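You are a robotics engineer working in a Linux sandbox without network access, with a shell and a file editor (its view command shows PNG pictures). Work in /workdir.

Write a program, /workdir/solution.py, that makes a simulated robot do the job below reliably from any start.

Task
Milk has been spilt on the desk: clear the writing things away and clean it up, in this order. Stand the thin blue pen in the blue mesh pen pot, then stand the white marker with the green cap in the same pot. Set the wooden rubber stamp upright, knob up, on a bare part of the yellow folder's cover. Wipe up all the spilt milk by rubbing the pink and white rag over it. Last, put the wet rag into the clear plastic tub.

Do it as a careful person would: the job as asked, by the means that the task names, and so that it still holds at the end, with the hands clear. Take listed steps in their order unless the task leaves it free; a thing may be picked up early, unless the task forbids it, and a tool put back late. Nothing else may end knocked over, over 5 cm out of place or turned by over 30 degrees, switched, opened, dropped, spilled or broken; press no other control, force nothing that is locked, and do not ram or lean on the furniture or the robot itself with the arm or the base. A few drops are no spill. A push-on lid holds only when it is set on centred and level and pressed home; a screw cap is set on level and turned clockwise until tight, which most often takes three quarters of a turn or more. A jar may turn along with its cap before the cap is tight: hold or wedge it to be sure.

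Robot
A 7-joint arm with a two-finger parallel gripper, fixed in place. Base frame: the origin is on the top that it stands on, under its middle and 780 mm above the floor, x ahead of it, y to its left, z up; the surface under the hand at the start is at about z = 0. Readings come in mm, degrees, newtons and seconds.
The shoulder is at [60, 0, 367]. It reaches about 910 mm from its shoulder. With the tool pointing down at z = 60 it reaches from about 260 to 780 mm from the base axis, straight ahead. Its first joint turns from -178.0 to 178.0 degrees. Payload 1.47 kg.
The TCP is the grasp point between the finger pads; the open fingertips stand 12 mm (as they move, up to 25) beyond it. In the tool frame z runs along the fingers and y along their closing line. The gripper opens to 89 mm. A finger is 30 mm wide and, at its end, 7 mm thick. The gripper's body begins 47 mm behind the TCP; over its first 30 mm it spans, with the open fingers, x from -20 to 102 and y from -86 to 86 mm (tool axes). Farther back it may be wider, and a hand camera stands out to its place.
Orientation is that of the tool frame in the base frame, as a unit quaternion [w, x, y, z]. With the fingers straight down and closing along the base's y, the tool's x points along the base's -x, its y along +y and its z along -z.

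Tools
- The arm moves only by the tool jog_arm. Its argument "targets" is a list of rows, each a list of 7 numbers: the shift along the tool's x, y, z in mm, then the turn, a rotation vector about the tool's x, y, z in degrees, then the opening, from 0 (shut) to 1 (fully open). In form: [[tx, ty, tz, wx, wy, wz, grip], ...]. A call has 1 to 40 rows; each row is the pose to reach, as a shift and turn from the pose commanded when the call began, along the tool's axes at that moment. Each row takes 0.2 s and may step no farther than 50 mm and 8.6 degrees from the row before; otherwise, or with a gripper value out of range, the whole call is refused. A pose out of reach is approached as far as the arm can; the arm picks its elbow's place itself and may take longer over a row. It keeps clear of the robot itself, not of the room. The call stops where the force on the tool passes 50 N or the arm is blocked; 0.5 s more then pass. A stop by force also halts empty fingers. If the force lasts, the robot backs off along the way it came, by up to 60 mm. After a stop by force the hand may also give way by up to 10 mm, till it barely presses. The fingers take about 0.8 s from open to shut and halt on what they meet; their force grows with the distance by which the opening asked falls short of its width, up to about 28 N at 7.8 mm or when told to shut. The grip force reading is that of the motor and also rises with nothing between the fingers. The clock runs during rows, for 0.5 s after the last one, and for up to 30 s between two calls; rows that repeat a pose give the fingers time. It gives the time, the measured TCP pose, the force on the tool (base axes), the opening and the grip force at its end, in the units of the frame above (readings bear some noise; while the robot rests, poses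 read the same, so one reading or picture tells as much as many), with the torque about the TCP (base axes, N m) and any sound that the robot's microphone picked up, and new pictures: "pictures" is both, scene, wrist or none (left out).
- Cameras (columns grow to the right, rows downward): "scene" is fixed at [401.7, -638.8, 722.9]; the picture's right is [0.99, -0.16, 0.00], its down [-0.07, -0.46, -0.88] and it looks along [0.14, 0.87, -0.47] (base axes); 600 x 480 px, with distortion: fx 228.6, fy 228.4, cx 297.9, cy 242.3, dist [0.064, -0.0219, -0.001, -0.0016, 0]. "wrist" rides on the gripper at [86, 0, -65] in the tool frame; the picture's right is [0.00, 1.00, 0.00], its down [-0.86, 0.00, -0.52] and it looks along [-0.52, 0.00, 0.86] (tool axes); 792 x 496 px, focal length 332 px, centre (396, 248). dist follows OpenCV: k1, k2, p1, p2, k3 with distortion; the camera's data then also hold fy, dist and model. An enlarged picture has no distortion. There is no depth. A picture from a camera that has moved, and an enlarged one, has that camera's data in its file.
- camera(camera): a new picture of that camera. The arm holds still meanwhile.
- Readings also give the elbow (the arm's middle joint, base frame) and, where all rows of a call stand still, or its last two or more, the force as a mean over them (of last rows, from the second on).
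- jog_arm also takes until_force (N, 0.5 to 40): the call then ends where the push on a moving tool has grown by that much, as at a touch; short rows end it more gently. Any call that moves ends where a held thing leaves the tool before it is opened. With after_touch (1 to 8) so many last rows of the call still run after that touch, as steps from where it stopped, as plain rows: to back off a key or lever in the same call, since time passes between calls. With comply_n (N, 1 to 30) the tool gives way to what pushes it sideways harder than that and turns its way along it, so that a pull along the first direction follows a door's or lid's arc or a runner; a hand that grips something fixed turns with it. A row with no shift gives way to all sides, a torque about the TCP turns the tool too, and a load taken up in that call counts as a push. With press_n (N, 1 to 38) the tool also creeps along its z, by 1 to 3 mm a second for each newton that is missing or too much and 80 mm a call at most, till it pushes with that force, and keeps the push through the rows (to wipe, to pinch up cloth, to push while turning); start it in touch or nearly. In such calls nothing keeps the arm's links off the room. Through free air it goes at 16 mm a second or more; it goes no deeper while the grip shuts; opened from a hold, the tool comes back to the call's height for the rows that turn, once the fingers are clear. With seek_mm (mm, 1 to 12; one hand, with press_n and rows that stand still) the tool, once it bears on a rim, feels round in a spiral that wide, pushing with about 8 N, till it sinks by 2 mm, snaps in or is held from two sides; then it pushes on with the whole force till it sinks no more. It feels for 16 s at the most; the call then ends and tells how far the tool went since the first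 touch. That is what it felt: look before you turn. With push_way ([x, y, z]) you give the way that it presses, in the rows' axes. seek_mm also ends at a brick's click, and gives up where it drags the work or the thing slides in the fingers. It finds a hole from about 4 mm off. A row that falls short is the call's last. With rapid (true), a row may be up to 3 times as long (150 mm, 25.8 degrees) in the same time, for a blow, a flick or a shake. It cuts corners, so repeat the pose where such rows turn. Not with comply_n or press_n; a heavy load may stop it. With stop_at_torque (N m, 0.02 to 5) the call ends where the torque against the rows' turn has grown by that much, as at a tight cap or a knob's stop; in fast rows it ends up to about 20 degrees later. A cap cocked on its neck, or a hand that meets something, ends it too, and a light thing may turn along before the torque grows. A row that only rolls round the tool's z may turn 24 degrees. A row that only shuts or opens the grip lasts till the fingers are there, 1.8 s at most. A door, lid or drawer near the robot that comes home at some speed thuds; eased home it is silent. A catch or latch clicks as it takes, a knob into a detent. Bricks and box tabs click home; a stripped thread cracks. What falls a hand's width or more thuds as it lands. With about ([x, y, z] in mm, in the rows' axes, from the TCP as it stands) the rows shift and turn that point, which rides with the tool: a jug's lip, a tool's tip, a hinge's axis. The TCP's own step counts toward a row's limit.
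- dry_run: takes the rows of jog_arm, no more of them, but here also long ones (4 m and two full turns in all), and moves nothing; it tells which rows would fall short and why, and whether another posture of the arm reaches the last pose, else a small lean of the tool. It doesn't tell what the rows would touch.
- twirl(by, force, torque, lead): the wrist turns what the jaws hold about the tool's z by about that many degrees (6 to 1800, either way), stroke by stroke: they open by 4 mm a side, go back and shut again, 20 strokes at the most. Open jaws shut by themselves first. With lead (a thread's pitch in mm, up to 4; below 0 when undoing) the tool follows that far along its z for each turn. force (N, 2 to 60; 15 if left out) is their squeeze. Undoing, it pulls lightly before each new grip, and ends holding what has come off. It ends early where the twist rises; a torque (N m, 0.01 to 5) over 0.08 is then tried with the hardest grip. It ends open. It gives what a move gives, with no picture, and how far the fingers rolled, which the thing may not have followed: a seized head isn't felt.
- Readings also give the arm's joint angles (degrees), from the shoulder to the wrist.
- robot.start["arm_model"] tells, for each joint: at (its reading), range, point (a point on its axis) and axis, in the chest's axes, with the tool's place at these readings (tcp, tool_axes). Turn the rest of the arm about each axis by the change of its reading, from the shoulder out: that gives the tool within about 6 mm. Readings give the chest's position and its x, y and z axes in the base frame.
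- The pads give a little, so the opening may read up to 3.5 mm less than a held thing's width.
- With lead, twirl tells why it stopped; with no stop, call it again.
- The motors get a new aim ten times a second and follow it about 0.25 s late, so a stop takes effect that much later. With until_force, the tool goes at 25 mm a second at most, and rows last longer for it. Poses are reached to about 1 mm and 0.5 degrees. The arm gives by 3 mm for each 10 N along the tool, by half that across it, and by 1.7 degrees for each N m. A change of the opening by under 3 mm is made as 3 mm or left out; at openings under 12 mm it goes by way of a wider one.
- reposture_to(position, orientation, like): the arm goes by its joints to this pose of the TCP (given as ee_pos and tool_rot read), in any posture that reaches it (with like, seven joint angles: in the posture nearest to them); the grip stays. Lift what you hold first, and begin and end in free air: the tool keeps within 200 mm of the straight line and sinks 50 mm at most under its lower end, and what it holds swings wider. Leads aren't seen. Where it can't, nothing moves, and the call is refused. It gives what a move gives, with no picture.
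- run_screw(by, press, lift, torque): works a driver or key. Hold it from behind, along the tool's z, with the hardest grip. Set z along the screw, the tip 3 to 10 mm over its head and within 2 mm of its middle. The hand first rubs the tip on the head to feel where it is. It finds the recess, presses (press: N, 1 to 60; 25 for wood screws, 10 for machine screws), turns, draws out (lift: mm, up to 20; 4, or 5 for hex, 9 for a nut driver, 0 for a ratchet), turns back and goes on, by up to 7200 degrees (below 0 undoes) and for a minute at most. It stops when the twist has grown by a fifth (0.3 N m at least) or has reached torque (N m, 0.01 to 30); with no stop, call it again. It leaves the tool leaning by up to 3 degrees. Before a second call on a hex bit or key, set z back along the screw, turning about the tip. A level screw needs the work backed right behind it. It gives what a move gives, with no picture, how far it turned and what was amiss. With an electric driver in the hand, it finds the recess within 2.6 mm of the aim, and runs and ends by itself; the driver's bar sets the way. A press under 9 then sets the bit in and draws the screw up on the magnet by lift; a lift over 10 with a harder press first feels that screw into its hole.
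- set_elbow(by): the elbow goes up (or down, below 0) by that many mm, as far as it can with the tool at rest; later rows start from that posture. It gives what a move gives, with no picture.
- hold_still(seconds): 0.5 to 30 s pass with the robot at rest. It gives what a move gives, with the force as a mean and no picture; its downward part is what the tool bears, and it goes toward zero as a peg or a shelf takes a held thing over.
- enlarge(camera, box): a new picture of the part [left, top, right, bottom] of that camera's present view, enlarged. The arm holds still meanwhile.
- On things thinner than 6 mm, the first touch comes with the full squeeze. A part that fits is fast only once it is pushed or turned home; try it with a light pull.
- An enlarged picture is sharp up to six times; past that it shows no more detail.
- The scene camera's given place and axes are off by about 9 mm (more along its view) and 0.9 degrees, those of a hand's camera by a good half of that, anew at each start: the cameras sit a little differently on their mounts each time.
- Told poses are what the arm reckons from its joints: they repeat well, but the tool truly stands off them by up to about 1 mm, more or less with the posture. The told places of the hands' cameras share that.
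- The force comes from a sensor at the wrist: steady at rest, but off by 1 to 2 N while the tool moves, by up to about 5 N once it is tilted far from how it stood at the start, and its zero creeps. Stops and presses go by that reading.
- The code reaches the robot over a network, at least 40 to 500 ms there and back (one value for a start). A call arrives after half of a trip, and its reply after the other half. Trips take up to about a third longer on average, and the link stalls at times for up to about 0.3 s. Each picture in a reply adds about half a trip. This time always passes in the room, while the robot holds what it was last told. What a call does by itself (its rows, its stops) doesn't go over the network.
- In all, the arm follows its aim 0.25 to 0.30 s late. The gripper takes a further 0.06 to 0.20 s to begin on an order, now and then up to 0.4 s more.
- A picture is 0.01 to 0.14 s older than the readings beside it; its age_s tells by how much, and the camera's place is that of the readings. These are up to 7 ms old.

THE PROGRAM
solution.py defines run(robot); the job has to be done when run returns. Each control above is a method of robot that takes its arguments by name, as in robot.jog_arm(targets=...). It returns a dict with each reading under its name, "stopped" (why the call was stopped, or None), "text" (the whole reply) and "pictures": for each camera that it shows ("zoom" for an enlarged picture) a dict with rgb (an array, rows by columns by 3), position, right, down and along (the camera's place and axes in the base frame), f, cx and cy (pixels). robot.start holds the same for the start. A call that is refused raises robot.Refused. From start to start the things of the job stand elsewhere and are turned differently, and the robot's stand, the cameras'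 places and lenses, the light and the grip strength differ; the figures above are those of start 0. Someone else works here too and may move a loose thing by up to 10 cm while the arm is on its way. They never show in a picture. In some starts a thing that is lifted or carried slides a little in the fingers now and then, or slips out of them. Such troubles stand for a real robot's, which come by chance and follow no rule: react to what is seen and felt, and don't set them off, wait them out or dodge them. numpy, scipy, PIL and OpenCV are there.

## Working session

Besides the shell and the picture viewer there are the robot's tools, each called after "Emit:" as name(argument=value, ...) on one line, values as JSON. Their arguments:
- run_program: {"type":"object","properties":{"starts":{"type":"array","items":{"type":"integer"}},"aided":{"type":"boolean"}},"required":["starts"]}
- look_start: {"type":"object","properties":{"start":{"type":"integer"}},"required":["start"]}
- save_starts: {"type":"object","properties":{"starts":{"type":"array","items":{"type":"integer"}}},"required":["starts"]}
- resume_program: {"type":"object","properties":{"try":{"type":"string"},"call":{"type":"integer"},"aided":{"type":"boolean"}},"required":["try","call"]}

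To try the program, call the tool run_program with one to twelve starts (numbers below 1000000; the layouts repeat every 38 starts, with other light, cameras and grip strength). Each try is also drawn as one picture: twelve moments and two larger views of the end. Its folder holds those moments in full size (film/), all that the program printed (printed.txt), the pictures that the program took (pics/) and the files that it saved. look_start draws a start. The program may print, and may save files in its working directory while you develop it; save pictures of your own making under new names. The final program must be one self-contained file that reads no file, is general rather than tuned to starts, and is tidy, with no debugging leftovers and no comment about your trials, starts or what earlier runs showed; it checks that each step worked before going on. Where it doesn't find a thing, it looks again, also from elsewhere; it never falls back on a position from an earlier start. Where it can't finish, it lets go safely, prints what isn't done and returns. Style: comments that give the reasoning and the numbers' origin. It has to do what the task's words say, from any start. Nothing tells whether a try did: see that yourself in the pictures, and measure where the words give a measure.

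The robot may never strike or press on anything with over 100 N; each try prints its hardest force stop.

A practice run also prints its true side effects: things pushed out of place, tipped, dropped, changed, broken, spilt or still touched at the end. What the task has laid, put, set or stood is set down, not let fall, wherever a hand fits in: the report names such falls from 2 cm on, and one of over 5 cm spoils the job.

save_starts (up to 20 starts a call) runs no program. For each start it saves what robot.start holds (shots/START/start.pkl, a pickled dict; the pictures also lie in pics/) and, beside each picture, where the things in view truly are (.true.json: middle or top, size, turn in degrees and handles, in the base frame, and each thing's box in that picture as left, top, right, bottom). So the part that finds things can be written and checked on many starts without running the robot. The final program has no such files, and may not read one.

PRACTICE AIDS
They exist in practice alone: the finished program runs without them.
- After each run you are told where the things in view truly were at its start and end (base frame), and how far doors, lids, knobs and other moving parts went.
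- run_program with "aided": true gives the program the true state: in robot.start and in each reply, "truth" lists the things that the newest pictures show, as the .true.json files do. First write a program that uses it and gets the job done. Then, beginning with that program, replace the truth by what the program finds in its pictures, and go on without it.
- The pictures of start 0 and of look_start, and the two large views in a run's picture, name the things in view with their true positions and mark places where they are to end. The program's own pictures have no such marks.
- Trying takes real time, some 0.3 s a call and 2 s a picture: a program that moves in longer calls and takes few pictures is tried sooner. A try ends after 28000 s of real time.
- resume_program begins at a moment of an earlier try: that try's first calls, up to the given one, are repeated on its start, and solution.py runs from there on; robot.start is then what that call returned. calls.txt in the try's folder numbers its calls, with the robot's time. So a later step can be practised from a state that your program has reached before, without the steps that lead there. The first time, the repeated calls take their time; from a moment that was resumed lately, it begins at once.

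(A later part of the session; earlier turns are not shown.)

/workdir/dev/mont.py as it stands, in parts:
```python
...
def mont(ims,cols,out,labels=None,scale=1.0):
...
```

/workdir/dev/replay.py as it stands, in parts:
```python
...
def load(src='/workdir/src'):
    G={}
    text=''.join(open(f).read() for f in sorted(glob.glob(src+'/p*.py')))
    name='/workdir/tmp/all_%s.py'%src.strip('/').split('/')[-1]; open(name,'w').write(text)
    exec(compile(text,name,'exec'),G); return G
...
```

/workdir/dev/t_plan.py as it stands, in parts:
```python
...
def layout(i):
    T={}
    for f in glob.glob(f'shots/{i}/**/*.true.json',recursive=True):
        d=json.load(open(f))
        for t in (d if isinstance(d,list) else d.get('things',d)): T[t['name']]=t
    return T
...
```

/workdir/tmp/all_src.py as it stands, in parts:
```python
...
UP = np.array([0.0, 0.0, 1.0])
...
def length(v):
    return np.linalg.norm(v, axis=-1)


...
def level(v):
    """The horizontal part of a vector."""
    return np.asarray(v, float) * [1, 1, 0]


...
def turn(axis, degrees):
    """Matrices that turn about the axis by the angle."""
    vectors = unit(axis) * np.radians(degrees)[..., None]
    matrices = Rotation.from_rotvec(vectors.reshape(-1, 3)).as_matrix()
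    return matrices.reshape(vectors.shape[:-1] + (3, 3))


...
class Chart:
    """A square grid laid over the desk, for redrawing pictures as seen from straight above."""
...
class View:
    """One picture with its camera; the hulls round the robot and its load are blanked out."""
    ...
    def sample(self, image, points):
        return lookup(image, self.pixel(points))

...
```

Emit:
run_program(starts=[1017,1018,1020,1021,1022,1025,1008,1011,1012,990])

```text
start 1017: the program ran to its end; ended at 431 s after 289 calls; force stops 0; side effects: none; picture: runs/023_start1017/film.png
truly, at the start (base frame, mm): pen middle [715.0, -95.0, 5.0], turned 0.0 degrees; pen pot middle [605.0, -65.0, 49.0], turned 0.0 degrees; marker pen middle [706.0, 46.0, 9.0], turned 100.0 degrees; rubber stamp middle [397.0, 77.0, 39.0], turned 169.0 degrees; yellow folder middle [603.0, 370.0, 25.0], turned 6.0 degrees; pink rag middle [867.0, 219.0, 8.0], its own corners [[801.0, 137.0, 1.0], [923.0, 185.0, 1.0], [942.0, 296.0, 5.0], [790.0, 297.0, 1.0]], 46% lying open; clear tub middle [268.0, 13.0, 30.0], turned -93.0 degrees
truly, at the end (base frame, mm): pen middle [604.0, -91.0, 74.0], turned -84.0 degrees; pen pot middle [605.0, -65.0, 49.0], turned 0.0 degrees; marker pen middle [601.0, -69.0, 65.0], turned -142.0 degrees; rubber stamp middle [705.0, 320.0, 62.0], turned 163.0 degrees; yellow folder middle [603.0, 370.0, 25.0], turned 6.0 degrees; pink rag middle [251.0, 13.0, 20.0], its own corners [[209.0, 12.0, 5.0], [233.0, 0.0, 5.0], [240.0, 15.0, 5.0], [237.0, 34.0, 8.0]], 17% lying open; clear tub middle [268.0, 13.0, 30.0], turned -93.0 degrees; near power lead middle [296.0, 236.0, 6.0]; near lead plug middle [317.0, 259.0, 20.0], turned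 125.0 degrees; crumpled plastic bag middle [312.0, 246.0, 4.0], its own corners [[209.0, 159.0, 7.0], [398.0, 169.0, 0.0], [416.0, 330.0, 1.0], [216.0, 328.0, 0.0]], 80% lying open; near lead connector middle [282.0, 304.0, 9.0], turned -84.0 degrees; small bubble wrap scrap middle [255.0, 315.0, 18.0], its own corners [[240.0, 261.0, 10.0], [308.0, 296.0, 29.0], [269.0, 368.0, 7.0], [202.0, 331.0, 3.0]], 95% lying open; near video lead plug middle [369.0, 337.0, 8.0], turned -98.0 degrees; video lead middle [496.0, 307.0, 4.0]; far lead connector middle [401.0, 349.0, 9.0], turned -92.0 degrees; top paper sheet middle [536.0, 339.0, 26.0], its own corners [[449.0, 224.0, 14.0], [644.0, 244.0, 16.0], [622.0, 454.0, 37.0], [427.0, 433.0, 35.0]], 100% lying open
truly, parts that move: computer power button slides from 0 (shut) to 2 (open) mm: -0 at the start, -0 to -0 on the way, -0 at the end; lower blue folder cover turns from 0 (shut) to 178 (open) degrees: -0 at the start, -0 to -0 on the way, -0 at the end; upper blue folder cover turns from 0 (shut) to 178 (open) degrees: -0 at the start, -0 to -0 on the way, -0 at the end; yellow folder cover turns from 0 (shut) to 178 (open) degrees: -0 at the start, -0 to -0 on the way, -0 at the end; del key slides from 0 (shut) to 3 (open) mm: -0 at the start, -0 to -0 on the way, -0 at the end; left key slides from 0 (shut) to 3 (open) mm: -0 at the start, -0 to -0 on the way, -0 at the end; down key slides from 0 (shut) to 3 (open) mm: -0 at the start, -0 to -0 on the way, -0 at the end; right monitor screen turns from 0 (shut) to 16 (open) degrees: -0 at the start, -0 to -0 on the way, -0 at the end
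The job is done.

start 1018: the program ran to its end; ended at 400 s after 257 calls; force stops 0; side effects: none; picture: runs/023_start1018/film.png
truly, at the start (base frame, mm): pen middle [784.0, -108.0, 5.0], turned 165.0 degrees; pen pot middle [464.0, -85.0, 49.0], turned -176.0 degrees; marker pen middle [623.0, 33.0, 9.0], turned -61.0 degrees; rubber stamp middle [220.0, 71.0, 39.0], turned -45.0 degrees; yellow folder middle [553.0, 370.0, 25.0], turned 6.0 degrees; pink rag middle [817.0, 219.0, 8.0], its own corners [[751.0, 137.0, 1.0], [873.0, 185.0, 1.0], [892.0, 296.0, 5.0], [740.0, 297.0, 1.0]], 46% lying open; clear tub middle [450.0, 70.0, 30.0], turned 0.0 degrees
truly, at the end (base frame, mm): pen middle [474.0, -104.0, 72.0], turned -33.0 degrees; pen pot middle [464.0, -85.0, 49.0], turned -176.0 degrees; marker pen middle [457.0, -90.0, 65.0], turned -101.0 degrees; rubber stamp middle [658.0, 312.0, 61.0], turned -157.0 degrees; yellow folder middle [553.0, 370.0, 25.0], turned 6.0 degrees; pink rag middle [441.0, 68.0, 21.0], its own corners [[434.0, 67.0, 14.0], [424.0, 73.0, 5.0], [498.0, 41.0, 7.0], [475.0, 99.0, 5.0]], 18% lying open; clear tub middle [450.0, 70.0, 30.0], turned 0.0 degrees; near power lead middle [246.0, 236.0, 6.0]; near lead plug middle [267.0, 259.0, 20.0], turned 125.0 degrees; crumpled plastic bag middle [262.0, 246.0, 4.0], its own corners [[159.0, 159.0, 7.0], [348.0, 169.0, 0.0], [366.0, 330.0, 1.0], [166.0, 328.0, 0.0]], 80% lying open; video lead middle [446.0, 307.0, 4.0]; near lead connector middle [232.0, 304.0, 9.0], turned -84.0 degrees; near video lead plug middle [319.0, 337.0, 8.0], turned -98.0 degrees; top paper sheet middle [486.0, 339.0, 26.0], its own corners [[399.0, 224.0, 14.0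], [594.0, 244.0, 16.0], [572.0, 454.0, 37.0], [377.0, 433.0, 36.0]], 100% lying open; bottom paper sheet middle [487.0, 338.0, 25.0], its own corners [[396.0, 226.0, 14.0], [592.0, 239.0, 15.0], [578.0, 450.0, 36.0], [382.0, 436.0, 35.0]], 100% lying open; middle paper sheet middle [485.0, 340.0, 26.0], its own corners [[402.0, 222.0, 14.0], [596.0, 248.0, 17.0], [567.0, 458.0, 37.0], [373.0, 431.0, 35.0]], 100% lying open
truly, parts that move: computer power button slides from 0 (shut) to 2 (open) mm: -0 at the start, -0 to -0 on the way, -0 at the end; lower blue folder cover turns from 0 (shut) to 178 (open) degrees: -0 at the start, -0 to -0 on the way, -0 at the end; upper blue folder cover turns from 0 (shut) to 178 (open) degrees: -0 at the start, -0 to -0 on the way, -0 at the end; yellow folder cover turns from 0 (shut) to 178 (open) degrees: -0 at the start, -0 to -0 on the way, -0 at the end; left key slides from 0 (shut) to 3 (open) mm: -0 at the start, -0 to -0 on the way, -0 at the end; down key slides from 0 (shut) to 3 (open) mm: -0 at the start, -0 to -0 on the way, -0 at the end; right monitor screen turns from 0 (shut) to 16 (open) degrees: -0 at the start, -0 to -0 on the way, -0 at the end; right ctrl key slides from 0 (shut) to 3 (open) mm: 0 at the start, 0 to 0 on the way, 0 at the end
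The job is done.

start 1020: the program ran to its end; ended at 491 s after 306 calls; force stops 0; side effects: none; picture: runs/023_start1020/film.png
truly, at the start (base frame, mm): pen middle [720.0, -67.0, 5.0], turned 145.0 degrees; pen pot middle [553.0, 7.0, 49.0], turned 159.0 degrees; marker pen middle [555.0, 95.0, 9.0], turned 0.0 degrees; rubber stamp middle [292.0, -84.0, 39.0], turned 85.0 degrees; yellow folder middle [503.0, 370.0, 25.0], turned 6.0 degrees; pink rag middle [767.0, 219.0, 8.0], its own corners [[701.0, 137.0, 1.0], [823.0, 185.0, 1.0], [842.0, 296.0, 5.0], [690.0, 297.0, 1.0]], 46% lying open; clear tub middle [355.0, 42.0, 30.0], turned -71.0 degrees; computer case middle [225.0, 544.0, 145.0], turned -5.0 degrees; middle paper sheet middle [435.0, 340.0, 26.0], its own corners [[352.0, 222.0, 14.0], [546.0, 248.0, 17.0], [517.0, 458.0, 37.0], [323.0, 431.0, 35.0]], 100% lying open; top paper sheet middle [435.0, 339.0, 26.0], its own corners [[349.0, 224.0, 14.0], [544.0, 244.0, 16.0], [522.0, 454.0, 37.0], [327.0, 433.0, 35.0]], 100% lying open; bottom paper sheet middle [437.0, 338.0, 25.0], its own corners [[346.0, 226.0, 14.0], [542.0, 239.0, 15.0], [528.0, 450.0, 36.0], [332.0, 436.0, 35.0]], 100% lying open; far lead connector middle [301.0, 349.0, 9.0], turned -92.0 degrees; far lead plug middle [275.0, 429.0, 20.0], turned 150.0 degrees; yellow folder cover middle [503.0, 371.0, 27.0], turned to -0.0 degrees (shut 0.0, open 178.0); near video lead plug middle [269.0, 337.0, 8.0], turned -98.0 degrees; video lead middle [396.0, 307.0, 4.0]
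truly, at the end (base frame, mm): pen middle [530.0, 20.0, 73.0], turned 138.0 degrees; pen pot middle [553.0, 7.0, 49.0], turned 159.0 degrees; marker pen middle [574.0, -5.0, 72.0], turned -29.0 degrees; rubber stamp middle [618.0, 323.0, 62.0], turned 73.0 degrees; yellow folder middle [503.0, 370.0, 25.0], turned 6.0 degrees; pink rag middle [359.0, 43.0, 21.0], its own corners [[369.0, 70.0, 5.0], [320.0, 50.0, 5.0], [366.0, 15.0, 5.0], [381.0, 8.0, 5.0]], 18% lying open; clear tub middle [355.0, 42.0, 30.0], turned -71.0 degrees; near lead plug middle [217.0, 259.0, 20.0], turned 125.0 degrees; near power lead middle [196.0, 236.0, 6.0]; crumpled plastic bag middle [212.0, 246.0, 4.0], its own corners [[109.0, 159.0, 7.0], [298.0, 169.0, 0.0], [316.0, 330.0, 1.0], [116.0, 328.0, 0.0]], 80% lying open; video lead middle [396.0, 307.0, 4.0]; top paper sheet middle [436.0, 339.0, 26.0], its own corners [[349.0, 224.0, 14.0], [544.0, 244.0, 16.0], [522.0, 454.0, 37.0], [327.0, 433.0, 36.0]], 100% lying open; bottom paper sheet middle [437.0, 338.0, 25.0], its own corners [[346.0, 226.0, 14.0], [542.0, 239.0, 15.0], [528.0, 449.0, 36.0], [332.0, 436.0, 35.0]], 100% lying open; middle paper sheet middle [435.0, 340.0, 26.0], its own corners [[352.0, 222.0, 14.0], [546.0, 248.0, 17.0], [517.0, 457.0, 37.0], [323.0, 431.0, 35.0]], 100% lying open; near video lead plug middle [269.0, 337.0, 8.0], turned -98.0 degrees; lower blue folder cover middle [512.0, 324.0, 16.0], turned to -0.0 degrees (shut 0.0, open 178.0)
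truly, parts that move: yellow folder cover turns from 0 (shut) to 178 (open) degrees: -0 at the start, -0 to -0 on the way, -0 at the end; right monitor screen turns from 0 (shut) to 16 (open) degrees: -0 at the start, -0 to -0 on the way, -0 at the end; computer power button slides from 0 (shut) to 2 (open) mm: -0 at the start, -0 to -0 on the way, -0 at the end; lower blue folder cover turns from 0 (shut) to 178 (open) degrees: -0 at the start, -0 to -0 on the way, -0 at the end; upper blue folder cover turns from 0 (shut) to 178 (open) degrees: -0 at the start, -0 to -0 on the way, -0 at the end; left key slides from 0 (shut) to 3 (open) mm: -0 at the start, -0 to -0 on the way, -0 at the end; down key slides from 0 (shut) to 3 (open) mm: -0 at the start, -0 to -0 on the way, -0 at the end; right key slides from 0 (shut) to 3 (open) mm: -0 at the start, -0 to -0 on the way, -0 at the end
Trying again: the pen is no longer where it was
Trying again: the stamp is no longer where it was
The job is done.

start 1021: the program ran to its end; ended at 412 s after 265 calls; force stops 0; side effects: none; picture: runs/023_start1021/film.png
truly, at the start (base frame, mm): pen middle [564.0, 53.0, 5.0], turned -95.0 degrees; pen pot middle [455.0, -100.0, 49.0], turned 98.0 degrees; marker pen middle [667.0, 132.0, 9.0], turned -170.0 degrees; rubber stamp middle [262.0, 73.0, 39.0], turned 111.0 degrees; yellow folder middle [553.0, 370.0, 25.0], turned 6.0 degrees; pink rag middle [817.0, 219.0, 8.0], its own corners [[751.0, 137.0, 1.0], [873.0, 185.0, 1.0], [892.0, 296.0, 5.0], [740.0, 297.0, 1.0]], 46% lying open; clear tub middle [452.0, 59.0, 30.0], turned 5.0 degrees; video lead middle [446.0, 307.0, 4.0]; top paper sheet middle [485.0, 339.0, 26.0], its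 own corners [[399.0, 224.0, 14.0], [594.0, 244.0, 16.0], [572.0, 454.0, 37.0], [377.0, 433.0, 35.0]], 100% lying open; bottom paper sheet middle [487.0, 338.0, 25.0], its own corners [[396.0, 226.0, 14.0], [592.0, 239.0, 15.0], [578.0, 450.0, 36.0], [382.0, 436.0, 35.0]], 100% lying open; middle paper sheet middle [485.0, 340.0, 26.0], its own corners [[402.0, 222.0, 14.0], [596.0, 248.0, 17.0], [567.0, 458.0, 37.0], [373.0, 431.0, 35.0]], 100% lying open; near lead plug middle [267.0, 259.0, 20.0], turned 125.0 degrees; crumpled plastic bag middle [262.0, 246.0, 4.0], its own corners [[159.0, 159.0, 7.0], [348.0, 169.0, 0.0], [366.0, 330.0, 1.0], [166.0, 328.0, 0.0]], 80% lying open; near power lead middle [246.0, 236.0, 6.0]; lower blue folder cover middle [562.0, 324.0, 16.0], turned to -0.0 degrees (shut 0.0, open 178.0); lower blue folder middle [563.0, 323.0, 14.0], turned 4.0 degrees
truly, at the end (base frame, mm): pen middle [472.0, -119.0, 73.0], turned 129.0 degrees; pen pot middle [455.0, -100.0, 49.0], turned 98.0 degrees; marker pen middle [456.0, -112.0, 68.0], turned -91.0 degrees; rubber stamp middle [659.0, 315.0, 62.0], turned -157.0 degrees; yellow folder middle [553.0, 370.0, 25.0], turned 6.0 degrees; pink rag middle [445.0, 41.0, 23.0], its own corners [[464.0, 32.0, 8.0], [478.0, 39.0, 5.0], [412.0, 58.0, 5.0], [436.0, 13.0, 5.0]], 14% lying open; clear tub middle [452.0, 59.0, 30.0], turned 5.0 degrees; near power lead middle [246.0, 236.0, 6.0]; near lead plug middle [267.0, 259.0, 20.0], turned 125.0 degrees; crumpled plastic bag middle [262.0, 246.0, 4.0], its own corners [[159.0, 159.0, 7.0], [348.0, 169.0, 0.0], [366.0, 330.0, 1.0], [166.0, 328.0, 0.0]], 80% lying open; video lead middle [446.0, 307.0, 4.0]; near lead connector middle [232.0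, 304.0, 9.0], turned -84.0 degrees; near video lead plug middle [319.0, 337.0, 8.0], turned -98.0 degrees; top paper sheet middle [486.0, 339.0, 26.0], its own corners [[399.0, 224.0, 14.0], [594.0, 244.0, 16.0], [572.0, 454.0, 37.0], [377.0, 433.0, 35.0]], 100% lying open; bottom paper sheet middle [487.0, 338.0, 25.0], its own corners [[396.0, 226.0, 14.0], [592.0, 239.0, 15.0], [578.0, 449.0, 36.0], [382.0, 436.0, 35.0]], 100% lying open; middle paper sheet middle [485.0, 340.0, 26.0], its own corners [[402.0, 222.0, 14.0], [596.0, 248.0, 17.0], [567.0, 457.0, 37.0], [373.0, 431.0, 35.0]], 100% lying open
truly, parts that move: lower blue folder cover turns from 0 (shut) to 178 (open) degrees: -0 at the start, -0 to -0 on the way, -0 at the end; computer power button slides from 0 (shut) to 2 (open) mm: -0 at the start, -0 to -0 on the way, -0 at the end; upper blue folder cover turns from 0 (shut) to 178 (open) degrees: -0 at the start, -0 to -0 on the way, -0 at the end; yellow folder cover turns from 0 (shut) to 178 (open) degrees: -0 at the start, -0 to -0 on the way, -0 at the end; left key slides from 0 (shut) to 3 (open) mm: -0 at the start, -0 to -0 on the way, -0 at the end; down key slides from 0 (shut) to 3 (open) mm: -0 at the start, -0 to -0 on the way, -0 at the end; right monitor screen turns from 0 (shut) to 16 (open) degrees: -0 at the start, -0 to -0 on the way, -0 at the end; right key slides from 0 (shut) to 3 (open) mm: -0 at the start, -0 to -0 on the way, -0 at the end
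The job is done.

start 1022: the program ran to its end; ended at 544 s after 301 calls; force stops 0; side effects: none; picture: runs/023_start1022/film.png
truly, at the start (base frame, mm): pen middle [687.0, -113.0, 5.0], turned -165.0 degrees; pen pot middle [395.0, -82.0, 49.0], turned 61.0 degrees; marker pen middle [654.0, -43.0, 9.0], turned 14.0 degrees; rubber stamp middle [295.0, -47.0, 39.0], turned -102.0 degrees; yellow folder middle [503.0, 370.0, 25.0], turned 6.0 degrees; pink rag middle [767.0, 219.0, 8.0], its own corners [[701.0, 137.0, 1.0], [823.0, 185.0, 1.0], [842.0, 296.0, 5.0], [690.0, 297.0, 1.0]], 46% lying open; clear tub middle [400.0, 70.0, 30.0], turned 0.0 degrees; top paper sheet middle [435.0, 339.0, 26.0], its own corners [[349.0, 224.0, 14.0], [544.0, 244.0, 16.0], [522.0, 454.0, 37.0], [327.0, 433.0, 35.0]], 100% lying open; bottom paper sheet middle [437.0, 338.0, 25.0], its own corners [[346.0, 226.0, 14.0], [542.0, 239.0, 15.0], [528.0, 450.0, 36.0], [332.0, 436.0, 35.0]], 100% lying open; middle paper sheet middle [435.0, 340.0, 26.0], its own corners [[352.0, 222.0, 14.0], [546.0, 248.0, 17.0], [517.0, 458.0, 37.0], [323.0, 431.0, 35.0]], 100% lying open; video lead middle [396.0, 307.0, 4.0]; upper blue folder cover middle [505.0, 339.0, 21.0], turned to -0.0 degrees (shut 0.0, open 178.0); lower blue folder cover middle [512.0, 324.0, 16.0], turned to -0.0 degrees (shut 0.0, open 178.0); upper blue folder middle [506.0, 338.0, 19.0], turned 4.0 degrees; lower blue folder middle [513.0, 323.0, 14.0], turned 4.0 degrees; near lead plug middle [217.0, 259.0, 20.0], turned 125.0 degrees
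truly, at the end (base frame, mm): pen middle [373.0, -70.0, 73.0], turned -53.0 degrees; pen pot middle [395.0, -82.0, 49.0], turned 61.0 degrees; marker pen middle [398.0, -92.0, 68.0], turned 80.0 degrees; rubber stamp middle [616.0, 322.0, 62.0], turned -33.0 degrees; yellow folder middle [503.0, 370.0, 25.0], turned 6.0 degrees; pink rag middle [391.0, 70.0, 20.0], its own corners [[352.0, 76.0, 5.0], [377.0, 16.0, 8.0], [420.0, 67.0, 5.0], [424.0, 91.0, 5.0]], 16% lying open; clear tub middle [400.0, 70.0, 30.0], turned 0.0 degrees; near lead plug middle [217.0, 259.0, 20.0], turned 125.0 degrees; crumpled plastic bag middle [212.0, 246.0, 4.0], its own corners [[109.0, 159.0, 7.0], [298.0, 169.0, 0.0], [316.0, 330.0, 1.0], [116.0, 328.0, 0.0]], 80% lying open; near power lead middle [196.0, 236.0, 6.0]; video lead middle [396.0, 307.0, 4.0]; top paper sheet middle [436.0, 339.0, 26.0], its own corners [[349.0, 224.0, 14.0], [544.0, 244.0, 16.0], [522.0, 454.0, 37.0], [327.0, 433.0, 35.0]], 100% lying open; bottom paper sheet middle [437.0, 337.0, 25.0], its own corners [[346.0, 226.0, 14.0], [542.0, 239.0, 15.0], [528.0, 449.0, 36.0], [332.0, 436.0, 35.0]], 100% lying open; middle paper sheet middle [435.0, 340.0, 26.0], its own corners [[352.0, 222.0, 14.0], [546.0, 248.0, 17.0], [517.0, 457.0, 37.0], [323.0, 431.0, 35.0]], 100% lying open; near video lead plug middle [269.0, 337.0, 8.0], turned -98.0 degrees; lower blue folder cover middle [512.0, 324.0, 16.0], turned to -0.0 degrees (shut 0.0, open 178.0)
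truly, parts that move: upper blue folder cover turns from 0 (shut) to 178 (open) degrees: -0 at the start, -0 to -0 on the way, -0 at the end; lower blue folder cover turns from 0 (shut) to 178 (open) degrees: -0 at the start, -0 to -0 on the way, -0 at the end; computer power button slides from 0 (shut) to 2 (open) mm: -0 at the start, -0 to -0 on the way, -0 at the end; left key slides from 0 (shut) to 3 (open) mm: -0 at the start, -0 to -0 on the way, -0 at the end; yellow folder cover turns from 0 (shut) to 178 (open) degrees: -0 at the start, -0 to -0 on the way, -0 at the end; down key slides from 0 (shut) to 3 (open) mm: -0 at the start, -0 to -0 on the way, -0 at the end; right key slides from 0 (shut) to 3 (open) mm: -0 at the start, -0 to -0 on the way, -0 at the end; right ctrl key slides from 0 (shut) to 3 (open) mm: -0 at the start, -0 to -0 on the way, 0 at the end
Trying again: the marker isn't in the fingers
The job is done.

start 1025: the program ran to its end; ended at 445 s after 282 calls; force stops 0; side effects: none; picture: runs/023_start1025/film.png
truly, at the start (base frame, mm): pen middle [615.0, -95.0, 5.0], turned 0.0 degrees; pen pot middle [403.0, -82.0, 49.0], turned 175.0 degrees; marker pen middle [590.0, 40.0, 9.0], turned -77.0 degrees; rubber stamp middle [264.0, 8.0, 39.0], turned -17.0 degrees; yellow folder middle [503.0, 370.0, 25.0], turned 6.0 degrees; pink rag middle [767.0, 219.0, 8.0], its own corners [[701.0, 137.0, 1.0], [823.0, 185.0, 1.0], [842.0, 296.0, 5.0], [690.0, 297.0, 1.0]], 46% lying open; clear tub middle [423.0, 71.0, 30.0], turned -172.0 degrees
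truly, at the end (base frame, mm): pen middle [409.0, -82.0, 62.0], turned -172.0 degrees; pen pot middle [403.0, -82.0, 49.0], turned 175.0 degrees; marker pen middle [402.0, -105.0, 72.0], turned -128.0 degrees; rubber stamp middle [625.0, 324.0, 63.0], turned -54.0 degrees; yellow folder middle [503.0, 370.0, 25.0], turned 6.0 degrees; pink rag middle [421.0, 72.0, 21.0], its own corners [[408.0, 67.0, 5.0], [416.0, 33.0, 10.0], [474.0, 42.0, 6.0], [444.0, 91.0, 7.0]], 19% lying open; clear tub middle [423.0, 71.0, 30.0], turned -172.0 degrees; near lead plug middle [217.0, 259.0, 20.0], turned 125.0 degrees; crumpled plastic bag middle [212.0, 246.0, 4.0], its own corners [[109.0, 159.0, 7.0], [298.0, 169.0, 0.0], [316.0, 330.0, 1.0], [116.0, 328.0, 0.0]], 80% lying open; near power lead middle [196.0, 236.0, 6.0]; video lead middle [396.0, 307.0, 4.0]; top paper sheet middle [436.0, 339.0, 26.0], its own corners [[349.0, 224.0, 14.0], [544.0, 244.0, 16.0], [522.0, 454.0, 37.0], [327.0, 433.0, 36.0]], 100% lying open; bottom paper sheet middle [437.0, 338.0, 25.0], its own corners [[346.0, 226.0, 14.0], [542.0, 239.0, 15.0], [527.0, 450.0, 36.0], [332.0, 436.0, 35.0]], 100% lying open; middle paper sheet middle [435.0, 340.0, 26.0], its own corners [[352.0, 222.0, 14.0], [546.0, 248.0, 17.0], [517.0, 458.0, 37.0], [323.0, 431.0, 35.0]], 100% lying open; near video lead plug middle [269.0, 337.0, 8.0], turned -98.0 degrees; far lead connector middle [301.0, 349.0, 9.0], turned -92.0 degrees
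truly, parts that move: computer power button slides from 0 (shut) to 2 (open) mm: -0 at the start, -0 to -0 on the way, -0 at the end; lower blue folder cover turns from 0 (shut) to 178 (open) degrees: -0 at the start, -0 to -0 on the way, -0 at the end; upper blue folder cover turns from 0 (shut) to 178 (open) degrees: -0 at the start, -0 to -0 on the way, -0 at the end; left key slides from 0 (shut) to 3 (open) mm: -0 at the start, -0 to -0 on the way, -0 at the end; yellow folder cover turns from 0 (shut) to 178 (open) degrees: -0 at the start, -0 to -0 on the way, -0 at the end; down key slides from 0 (shut) to 3 (open) mm: -0 at the start, -0 to -0 on the way, -0 at the end; right key slides from 0 (shut) to 3 (open) mm: -0 at the start, -0 to -0 on the way, -0 at the end; right ctrl key slides from 0 (shut) to 3 (open) mm: -0 at the start, -0 to -0 on the way, 0 at the end
Trying again: the pen isn't seen where it belongs
The job is done.

start 1008: the program ran to its end; ended at 542 s after 347 calls; force stops 0; side effects: none; picture: runs/023_start1008/film.png
truly, at the start (base frame, mm): pen middle [821.0, -83.0, 5.0], turned 67.0 degrees; pen pot middle [623.0, 21.0, 49.0], turned -15.0 degrees; marker pen middle [605.0, 95.0, 9.0], turned 0.0 degrees; rubber stamp middle [353.0, -74.0, 39.0], turned 24.0 degrees; yellow folder middle [553.0, 370.0, 25.0], turned 6.0 degrees; pink rag middle [817.0, 219.0, 8.0], its own corners [[751.0, 137.0, 1.0], [873.0, 185.0, 1.0], [892.0, 296.0, 5.0], [740.0, 297.0, 1.0]], 46% lying open; clear tub middle [450.0, 70.0, 30.0], turned 0.0 degrees
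truly, at the end (base frame, mm): pen middle [628.0, 20.0, 62.0], turned 165.0 degrees; pen pot middle [623.0, 21.0, 49.0], turned -15.0 degrees; marker pen middle [615.0, -7.0, 77.0], turned -19.0 degrees; rubber stamp middle [657.0, 312.0, 61.0], turned -36.0 degrees; yellow folder middle [553.0, 370.0, 25.0], turned 6.0 degrees; pink rag middle [451.0, 56.0, 24.0], its own corners [[486.0, 45.0, 6.0], [451.0, 21.0, 5.0], [419.0, 87.0, 5.0], [416.0, 56.0, 5.0]], 15% lying open; clear tub middle [450.0, 70.0, 30.0], turned 0.0 degrees; near power lead middle [246.0, 236.0, 6.0]; near lead plug middle [267.0, 259.0, 20.0], turned 125.0 degrees; crumpled plastic bag middle [262.0, 246.0, 4.0], its own corners [[159.0, 159.0, 7.0], [348.0, 169.0, 0.0], [366.0, 330.0, 1.0], [166.0, 328.0, 0.0]], 80% lying open; video lead middle [446.0, 307.0, 4.0]; near lead connector middle [232.0, 304.0, 9.0], turned -84.0 degrees; near video lead plug middle [319.0, 337.0, 8.0], turned -98.0 degrees; top paper sheet middle [486.0, 339.0, 26.0], its own corners [[399.0, 224.0, 14.0], [594.0, 244.0, 16.0], [572.0, 454.0, 37.0], [377.0, 433.0, 36.0]], 100% lying open; bottom paper sheet middle [487.0, 338.0, 25.0], its own corners [[396.0, 226.0, 14.0], [592.0, 239.0, 15.0], [578.0, 449.0, 36.0], [382.0, 436.0, 35.0]], 100% lying open; middle paper sheet middle [485.0, 340.0, 26.0], its own corners [[402.0, 222.0, 14.0], [596.0, 248.0, 17.0], [567.0, 457.0, 37.0], [373.0, 431.0, 35.0]], 100% lying open
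truly, parts that move: computer power button slides from 0 (shut) to 2 (open) mm: -0 at the start, -0 to -0 on the way, -0 at the end; lower blue folder cover turns from 0 (shut) to 178 (open) degrees: -0 at the start, -0 to -0 on the way, -0 at the end; upper blue folder cover turns from 0 (shut) to 178 (open) degrees: -0 at the start, -0 to -0 on the way, -0 at the end; yellow folder cover turns from 0 (shut) to 178 (open) degrees: -0 at the start, -0 to -0 on the way, -0 at the end; down key slides from 0 (shut) to 3 (open) mm: -0 at the start, -0 to -0 on the way, -0 at the end; left key slides from 0 (shut) to 3 (open) mm: -0 at the start, -0 to -0 on the way, -0 at the end; right key slides from 0 (shut) to 3 (open) mm: -0 at the start, -0 to -0 on the way, -0 at the end; number pad zero key slides from 0 (shut) to 3 (open) mm: -0 at the start, -0 to -0 on the way, -0 at the end
Trying again: the pen isn't in the fingers
Trying again: the marker is no longer where it was
Trying again: the pen isn't seen where it belongs
Trying again: the stamp is no longer where it was
The job is done.

start 1011: the program ran to its end; ended at 593 s after 361 calls; force stops 0; side effects: none; picture: runs/023_start1011/film.png
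truly, at the start (base frame, mm): pen middle [805.0, -41.0, 5.0], turned 162.0 degrees; pen pot middle [641.0, -38.0, 49.0], turned -173.0 degrees; marker pen middle [588.0, 103.0, 9.0], turned -77.0 degrees; rubber stamp middle [174.0, 9.0, 39.0], turned 106.0 degrees; yellow folder middle [553.0, 370.0, 25.0], turned 6.0 degrees; pink rag middle [817.0, 219.0, 8.0], its own corners [[751.0, 137.0, 1.0], [873.0, 185.0, 1.0], [892.0, 296.0, 5.0], [740.0, 297.0, 1.0]], 46% lying open; clear tub middle [339.0, -19.0, 30.0], turned -14.0 degrees
truly, at the end (base frame, mm): pen middle [636.0, -38.0, 62.0], turned -11.0 degrees; pen pot middle [641.0, -38.0, 49.0], turned -172.0 degrees; marker pen middle [631.0, -55.0, 72.0], turned 84.0 degrees; rubber stamp middle [674.0, 320.0, 62.0], turned 24.0 degrees; yellow folder middle [553.0, 370.0, 25.0], turned 6.0 degrees; pink rag middle [339.0, -19.0, 22.0], its own corners [[339.0, -67.0, 5.0], [370.0, -26.0, 6.0], [311.0, 36.0, 5.0], [318.0, -43.0, 7.0]], 17% lying open; clear tub middle [339.0, -19.0, 30.0], turned -14.0 degrees; near power lead middle [246.0, 236.0, 6.0]; near lead plug middle [267.0, 259.0, 20.0], turned 125.0 degrees; crumpled plastic bag middle [262.0, 246.0, 4.0], its own corners [[159.0, 159.0, 7.0], [348.0, 169.0, 0.0], [366.0, 330.0, 1.0], [166.0, 328.0, 0.0]], 80% lying open; video lead middle [446.0, 307.0, 4.0]; near lead connector middle [232.0, 304.0, 9.0], turned -84.0 degrees; near video lead plug middle [319.0, 337.0, 8.0], turned -98.0 degrees; top paper sheet middle [485.0, 339.0, 26.0], its own corners [[399.0, 224.0, 14.0], [594.0, 244.0, 16.0], [572.0, 454.0, 37.0], [377.0, 433.0, 36.0]], 100% lying open; bottom paper sheet middle [487.0, 338.0, 25.0], its own corners [[396.0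, 226.0, 14.0], [592.0, 239.0, 15.0], [578.0, 449.0, 36.0], [382.0, 436.0, 35.0]], 100% lying open; middle paper sheet middle [484.0, 340.0, 26.0], its own corners [[402.0, 222.0, 14.0], [596.0, 249.0, 17.0], [567.0, 458.0, 37.0], [373.0, 431.0, 35.0]], 100% lying open
truly, parts that move: computer power button slides from 0 (shut) to 2 (open) mm: -0 at the start, -0 to -0 on the way, -0 at the end; lower blue folder cover turns from 0 (shut) to 178 (open) degrees: -0 at the start, -0 to -0 on the way, -0 at the end; upper blue folder cover turns from 0 (shut) to 178 (open) degrees: -0 at the start, -0 to -0 on the way, -0 at the end; yellow folder cover turns from 0 (shut) to 178 (open) degrees: -0 at the start, -0 to -0 on the way, -0 at the end; down key slides from 0 (shut) to 3 (open) mm: -0 at the start, -0 to -0 on the way, -0 at the end; right key slides from 0 (shut) to 3 (open) mm: -0 at the start, -0 to -0 on the way, -0 at the end; left key slides from 0 (shut) to 3 (open) mm: -0 at the start, -0 to -0 on the way, -0 at the end; number pad zero key slides from 0 (shut) to 3 (open) mm: -0 at the start, -0 to -0 on the way, -0 at the end
Trying again: the pen is no longer where it was
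Trying again: the arm was stopped: stopped in row 23: the held thing left the tool; the commanded pose is now the measured one
Trying again: the arm was stopped: stopped in row 1: the held thing left the tool; the commanded pose is now the measured one
The job is done.

start 1012: the program ran to its end; ended at 620 s after 357 calls; force stops 0; side effects: none; picture: runs/023_start1012/film.png
truly, at the start (base frame, mm): pen middle [827.0, -62.0, 5.0], turned -30.0 degrees; pen pot middle [526.0, -84.0, 49.0], turned 28.0 degrees; marker pen middle [698.0, 37.0, 9.0], turned 62.0 degrees; rubber stamp middle [340.0, -50.0, 39.0], turned 23.0 degrees; yellow folder middle [603.0, 370.0, 25.0], turned 6.0 degrees; pink rag middle [867.0, 219.0, 8.0], its own corners [[801.0, 137.0, 1.0], [923.0, 185.0, 1.0], [942.0, 296.0, 5.0], [790.0, 297.0, 1.0]], 46% lying open; clear tub middle [302.0, 61.0, 30.0], turned -87.0 degrees; computer case middle [325.0, 544.0, 145.0], turned -5.0 degrees; document wallet middle [300.0, 750.0, 474.0], turned -3.0 degrees; document wallet middle [304.0, 750.0, 482.0], turned 0.0 degrees; document wallet middle [308.0, 750.0, 490.0], turned 3.0 degrees; small bubble wrap scrap middle [255.0, 315.0, 18.0], its own corners [[240.0, 261.0, 10.0], [308.0, 296.0, 29.0], [269.0, 368.0, 7.0], [202.0, 331.0, 3.0]], 95% lying open; far lead plug middle [375.0, 429.0, 20.0], turned 150.0 degrees; far power lead middle [354.0, 420.0, 6.0]; computer video plug middle [163.0, 580.0, 75.0], turned -95.0 degrees; near video lead plug middle [369.0, 337.0, 8.0], turned -98.0 degrees
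truly, at the end (base frame, mm): pen middle [513.0, -104.0, 73.0], turned 37.0 degrees; pen pot middle [526.0, -84.0, 49.0], turned 28.0 degrees; marker pen middle [532.0, -79.0, 72.0], turned -88.0 degrees; rubber stamp middle [700.0, 316.0, 62.0], turned 105.0 degrees; yellow folder middle [603.0, 370.0, 25.0], turned 6.0 degrees; pink rag middle [278.0, 47.0, 23.0], its own corners [[295.0, 27.0, 15.0], [259.0, 39.0, 5.0], [297.0, 95.0, 7.0], [263.0, 74.0, 5.0]], 14% lying open; clear tub middle [302.0, 61.0, 30.0], turned -86.0 degrees; near power lead middle [296.0, 236.0, 6.0]; near lead plug middle [317.0, 259.0, 20.0], turned 125.0 degrees; crumpled plastic bag middle [312.0, 246.0, 4.0], its own corners [[209.0, 159.0, 7.0], [398.0, 169.0, 0.0], [416.0, 330.0, 1.0], [216.0, 328.0, 0.0]], 80% lying open; near lead connector middle [282.0, 304.0, 9.0], turned -84.0 degrees; small bubble wrap scrap middle [255.0, 315.0, 18.0], its own corners [[240.0, 261.0, 10.0], [308.0, 296.0, 29.0], [269.0, 368.0, 7.0], [202.0, 331.0, 3.0]], 95% lying open; near video lead plug middle [369.0, 337.0, 8.0], turned -98.0 degrees; video lead middle [496.0, 307.0, 4.0]; far lead connector middle [401.0, 349.0, 9.0], turned -92.0 degrees; top paper sheet middle [536.0, 339.0, 26.0], its own corners [[449.0, 224.0, 14.0], [644.0, 244.0, 16.0], [622.0, 454.0, 37.0], [427.0, 433.0, 35.0]], 100% lying open
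truly, parts that move: computer power button slides from 0 (shut) to 2 (open) mm: -0 at the start, -0 to -0 on the way, -0 at the end; lower blue folder cover turns from 0 (shut) to 178 (open) degrees: -0 at the start, -0 to -0 on the way, -0 at the end; upper blue folder cover turns from 0 (shut) to 178 (open) degrees: -0 at the start, -0 to -0 on the way, -0 at the end; yellow folder cover turns from 0 (shut) to 178 (open) degrees: -0 at the start, -0 to -0 on the way, -0 at the end; number pad zero key slides from 0 (shut) to 3 (open) mm: -0 at the start, -0 to -0 on the way, -0 at the end; left key slides from 0 (shut) to 3 (open) mm: -0 at the start, -0 to -0 on the way, -0 at the end; down key slides from 0 (shut) to 3 (open) mm: -0 at the start, -0 to -0 on the way, -0 at the end; right key slides from 0 (shut) to 3 (open) mm: -0 at the start, -0 to -0 on the way, -0 at the end
Trying again: there is no way to carry the marker
Trying again: the marker doesn't touch down where it should
Trying again: the marker doesn't touch down where it should
Trying again: the marker doesn't touch down where it should
The job is done.

start 990: the program ran to its end; ended at 477 s after 281 calls; force stops 0; side effects: none; picture: runs/023_start990/film.png
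truly, at the start (base frame, mm): pen middle [634.0, -106.0, 5.0], turned -22.0 degrees; pen pot middle [580.0, 38.0, 49.0], turned 176.0 degrees; marker pen middle [665.0, 96.0, 9.0], turned 85.0 degrees; rubber stamp middle [162.0, 88.0, 39.0], turned 162.0 degrees; yellow folder middle [553.0, 370.0, 25.0], turned 6.0 degrees; pink rag middle [817.0, 219.0, 8.0], its own corners [[751.0, 137.0, 1.0], [873.0, 185.0, 1.0], [892.0, 296.0, 5.0], [740.0, 297.0, 1.0]], 46% lying open; clear tub middle [316.0, 43.0, 30.0], turned 1.0 degrees; top paper sheet middle [485.0, 339.0, 26.0], its own corners [[399.0, 224.0, 14.0], [594.0, 244.0, 16.0], [572.0, 454.0, 37.0], [377.0, 433.0, 35.0]], 100% lying open; middle paper sheet middle [485.0, 340.0, 26.0], its own corners [[402.0, 222.0, 14.0], [596.0, 248.0, 17.0], [567.0, 458.0, 37.0], [373.0, 431.0, 35.0]], 100% lying open; bottom paper sheet middle [487.0, 338.0, 25.0], its own corners [[396.0, 226.0, 14.0], [592.0, 239.0, 15.0], [578.0, 450.0, 36.0], [382.0, 436.0, 35.0]], 100% lying open; video lead middle [446.0, 307.0, 4.0]; near lead plug middle [267.0, 259.0, 20.0], turned 125.0 degrees; crumpled plastic bag middle [262.0, 246.0, 4.0], its own corners [[159.0, 159.0, 7.0], [348.0, 169.0, 0.0], [366.0, 330.0, 1.0], [166.0, 328.0, 0.0]], 80% lying open; near video lead plug middle [319.0, 337.0, 8.0], turned -98.0 degrees; near power lead middle [246.0, 236.0, 6.0]; far lead connector middle [351.0, 349.0, 9.0], turned -92.0 degrees
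truly, at the end (base frame, mm): pen middle [580.0, 30.0, 62.0], turned 125.0 degrees; pen pot middle [580.0, 38.0, 49.0], turned 177.0 degrees; marker pen middle [595.0, 34.0, 71.0], turned -85.0 degrees; rubber stamp middle [669.0, 320.0, 62.0], turned -56.0 degrees; yellow folder middle [553.0, 370.0, 25.0], turned 6.0 degrees; pink rag middle [318.0, 28.0, 23.0], its own corners [[314.0, -27.0, 10.0], [344.0, 41.0, 5.0], [308.0, 5.0, 5.0], [287.0, 44.0, 6.0]], 15% lying open; clear tub middle [316.0, 43.0, 30.0], turned 1.0 degrees; near power lead middle [246.0, 236.0, 6.0]; near lead plug middle [267.0, 259.0, 20.0], turned 125.0 degrees; crumpled plastic bag middle [262.0, 246.0, 4.0], its own corners [[159.0, 159.0, 7.0], [348.0, 169.0, 0.0], [366.0, 330.0, 1.0], [166.0, 328.0, 0.0]], 80% lying open; video lead middle [446.0, 307.0, 4.0]; near lead connector middle [232.0, 304.0, 9.0], turned -84.0 degrees; near video lead plug middle [319.0, 337.0, 8.0], turned -98.0 degrees; top paper sheet middle [486.0, 339.0, 26.0], its own corners [[399.0, 224.0, 14.0], [594.0, 244.0, 16.0], [572.0, 454.0, 37.0], [377.0, 433.0, 36.0]], 100% lying open; bottom paper sheet middle [487.0, 337.0, 25.0], its own corners [[396.0, 226.0, 14.0], [592.0, 239.0, 15.0], [578.0, 449.0, 36.0], [382.0, 436.0, 35.0]], 100% lying open; middle paper sheet middle [485.0, 340.0, 26.0], its own corners [[402.0, 222.0, 14.0], [596.0, 248.0, 17.0], [567.0, 457.0, 37.0], [373.0, 431.0, 35.0]], 100% lying open
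truly, parts that move: computer power button slides from 0 (shut) to 2 (open) mm: -0 at the start, -0 to -0 on the way, -0 at the end; lower blue folder cover turns from 0 (shut) to 178 (open) degrees: -0 at the start, -0 to -0 on the way, -0 at the end; upper blue folder cover turns from 0 (shut) to 178 (open) degrees: -0 at the start, -0 to -0 on the way, -0 at the end; yellow folder cover turns from 0 (shut) to 178 (open) degrees: -0 at the start, -0 to -0 on the way, -0 at the end; left key slides from 0 (shut) to 3 (open) mm: -0 at the start, -0 to -0 on the way, -0 at the end; number pad zero key slides from 0 (shut) to 3 (open) mm: -0 at the start, -0 to -0 on the way, -0 at the end; down key slides from 0 (shut) to 3 (open) mm: -0 at the start, -0 to -0 on the way, -0 at the end; right monitor screen turns from 0 (shut) to 16 (open) degrees: -0 at the start, -0 to -0 on the way, -0 at the end
The job is done.
```

```bash
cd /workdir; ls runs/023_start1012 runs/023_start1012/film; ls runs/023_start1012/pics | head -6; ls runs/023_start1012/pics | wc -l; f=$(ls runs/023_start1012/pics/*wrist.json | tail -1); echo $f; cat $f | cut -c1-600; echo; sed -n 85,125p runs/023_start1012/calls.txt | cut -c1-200
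```

```text
runs/023_start1012:
calls.txt
film
film.png
pics
printed.txt
solution.py

runs/023_start1012/film:
00_0s.png
01_22s.png
02_64s.png
03_96s.png
04_121s.png
05_157s.png
06_211s.png
07_269s.png
08_338s.png
09_418s.png
10_516s.png
11_620s.png
000_scene.json
000_scene.png
000_wrist.json
000_wrist.png
001_scene.json
001_scene.png
248
runs/023_start1012/pics/399_wrist.json
{"position": [451.7, 110.2, 390.9], "right": [0.1082, -0.9802, 0.1663], "down": [-0.8141, 0.0087, 0.5806], "along": [-0.5705, -0.1982, -0.797], "f": 332.1, "cx": 396.0, "cy": 248.0, "age_s": 0.053}

85 150.2 s hold_still
86 153.2 s jog_arm
87 155.5 s jog_arm
88 156.7 s hold_still
89 158.1 s jog_arm
90 158.3 s dry_run
91 159.9 s jog_arm
92 160.1 s camera
93 160.4 s enlarge
94 163.8 s reposture_to
95 164.3 s dry_run
96 165.8 s jog_arm
97 169.9 s reposture_to
98 170.2 s camera
99 171.8 s reposture_to
100 172.0 s camera
101 172.3 s enlarge
102 176.6 s reposture_to
103 176.8 s camera
104 181.2 s reposture_to
105 181.4 s camera
106 181.7 s enlarge
107 183.9 s reposture_to
108 184.1 s camera
109 186.2 s reposture_to
110 186.4 s camera
111 186.7 s enlarge
112 192.2 s dry_run
113 198.9 s jog_arm
114 199.2 s camera
115 199.5 s enlarge
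116 202.6 s jog_arm
117 207.9 s jog_arm
118 208.1 s dry_run
119 210.7 s jog_arm
120 214.9 s reposture_to
121 215.1 s camera
122 216.9 s reposture_to
123 217.1 s camera
124 217.4 s enlarge
125 221.6 s reposture_to
```

```bash
cd /workdir; cat > dev/endcheck.py <<'E'
# for add-on-free runs: milk before/after (top views), and the stamp, pot and tub in the last survey
import sys; sys.path.insert(0,'dev')
from t_plan import *
def pic(f):
    d=json.load(open(f)); d['rgb']=cv2.imread(f[:-5]+'.png')[...,::-1].copy(); return View({k:(np.array(v) if isinstance(v,list) else v) for k,v in d.items()})
ims=[];names=[]
for run in sorted(sum([glob.glob('runs/'+a) for a in sys.argv[1:]],[])):
    n=int(run.split('start')[1]); T=layout(n%38); f=T['yellow folder']; D=turn(UP,f['yaw']-6); F=level(f['centre'])
    W=sorted(glob.glob(run+'/pics/*wrist.json')); first=[pic(x) for x in W[1:9]]; last=[pic(x) for x in W[-6:]]
    def top(V,c,half,z=0):
        ch=Chart(c,half,2*half/239); P=c*[1,1,0]+(ch.points-level(c))@D.T+z*UP
        V=[v for v in V if v.sample(np.ones(v.rgb.shape[:2],np.float32),P).mean()>.97] or V
        v=min(V,key=lambda v:length(v.place-c)+3*length(level(v.place-c)))
        return v.sample(v.rgb,P)[::-1][:240,:240]
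    milk=F+D@[200,-322,0]
    ims+=[top(first,milk,125),top(last,milk,125),top(last,F+D@[110,-40,0],110,22),top(last,np.array(T['clear tub']['centre'],float),125,30)]
    names+=[f'{n} before',f'{n} after',f'{n} stamp',f'{n} tub']
mont([np.ascontiguousarray(i[...,::-1]) for i in ims],8,'/workdir/tmp/b.png',names)
E
python dev/endcheck.py '023_*'
```

```text
(no output)
```

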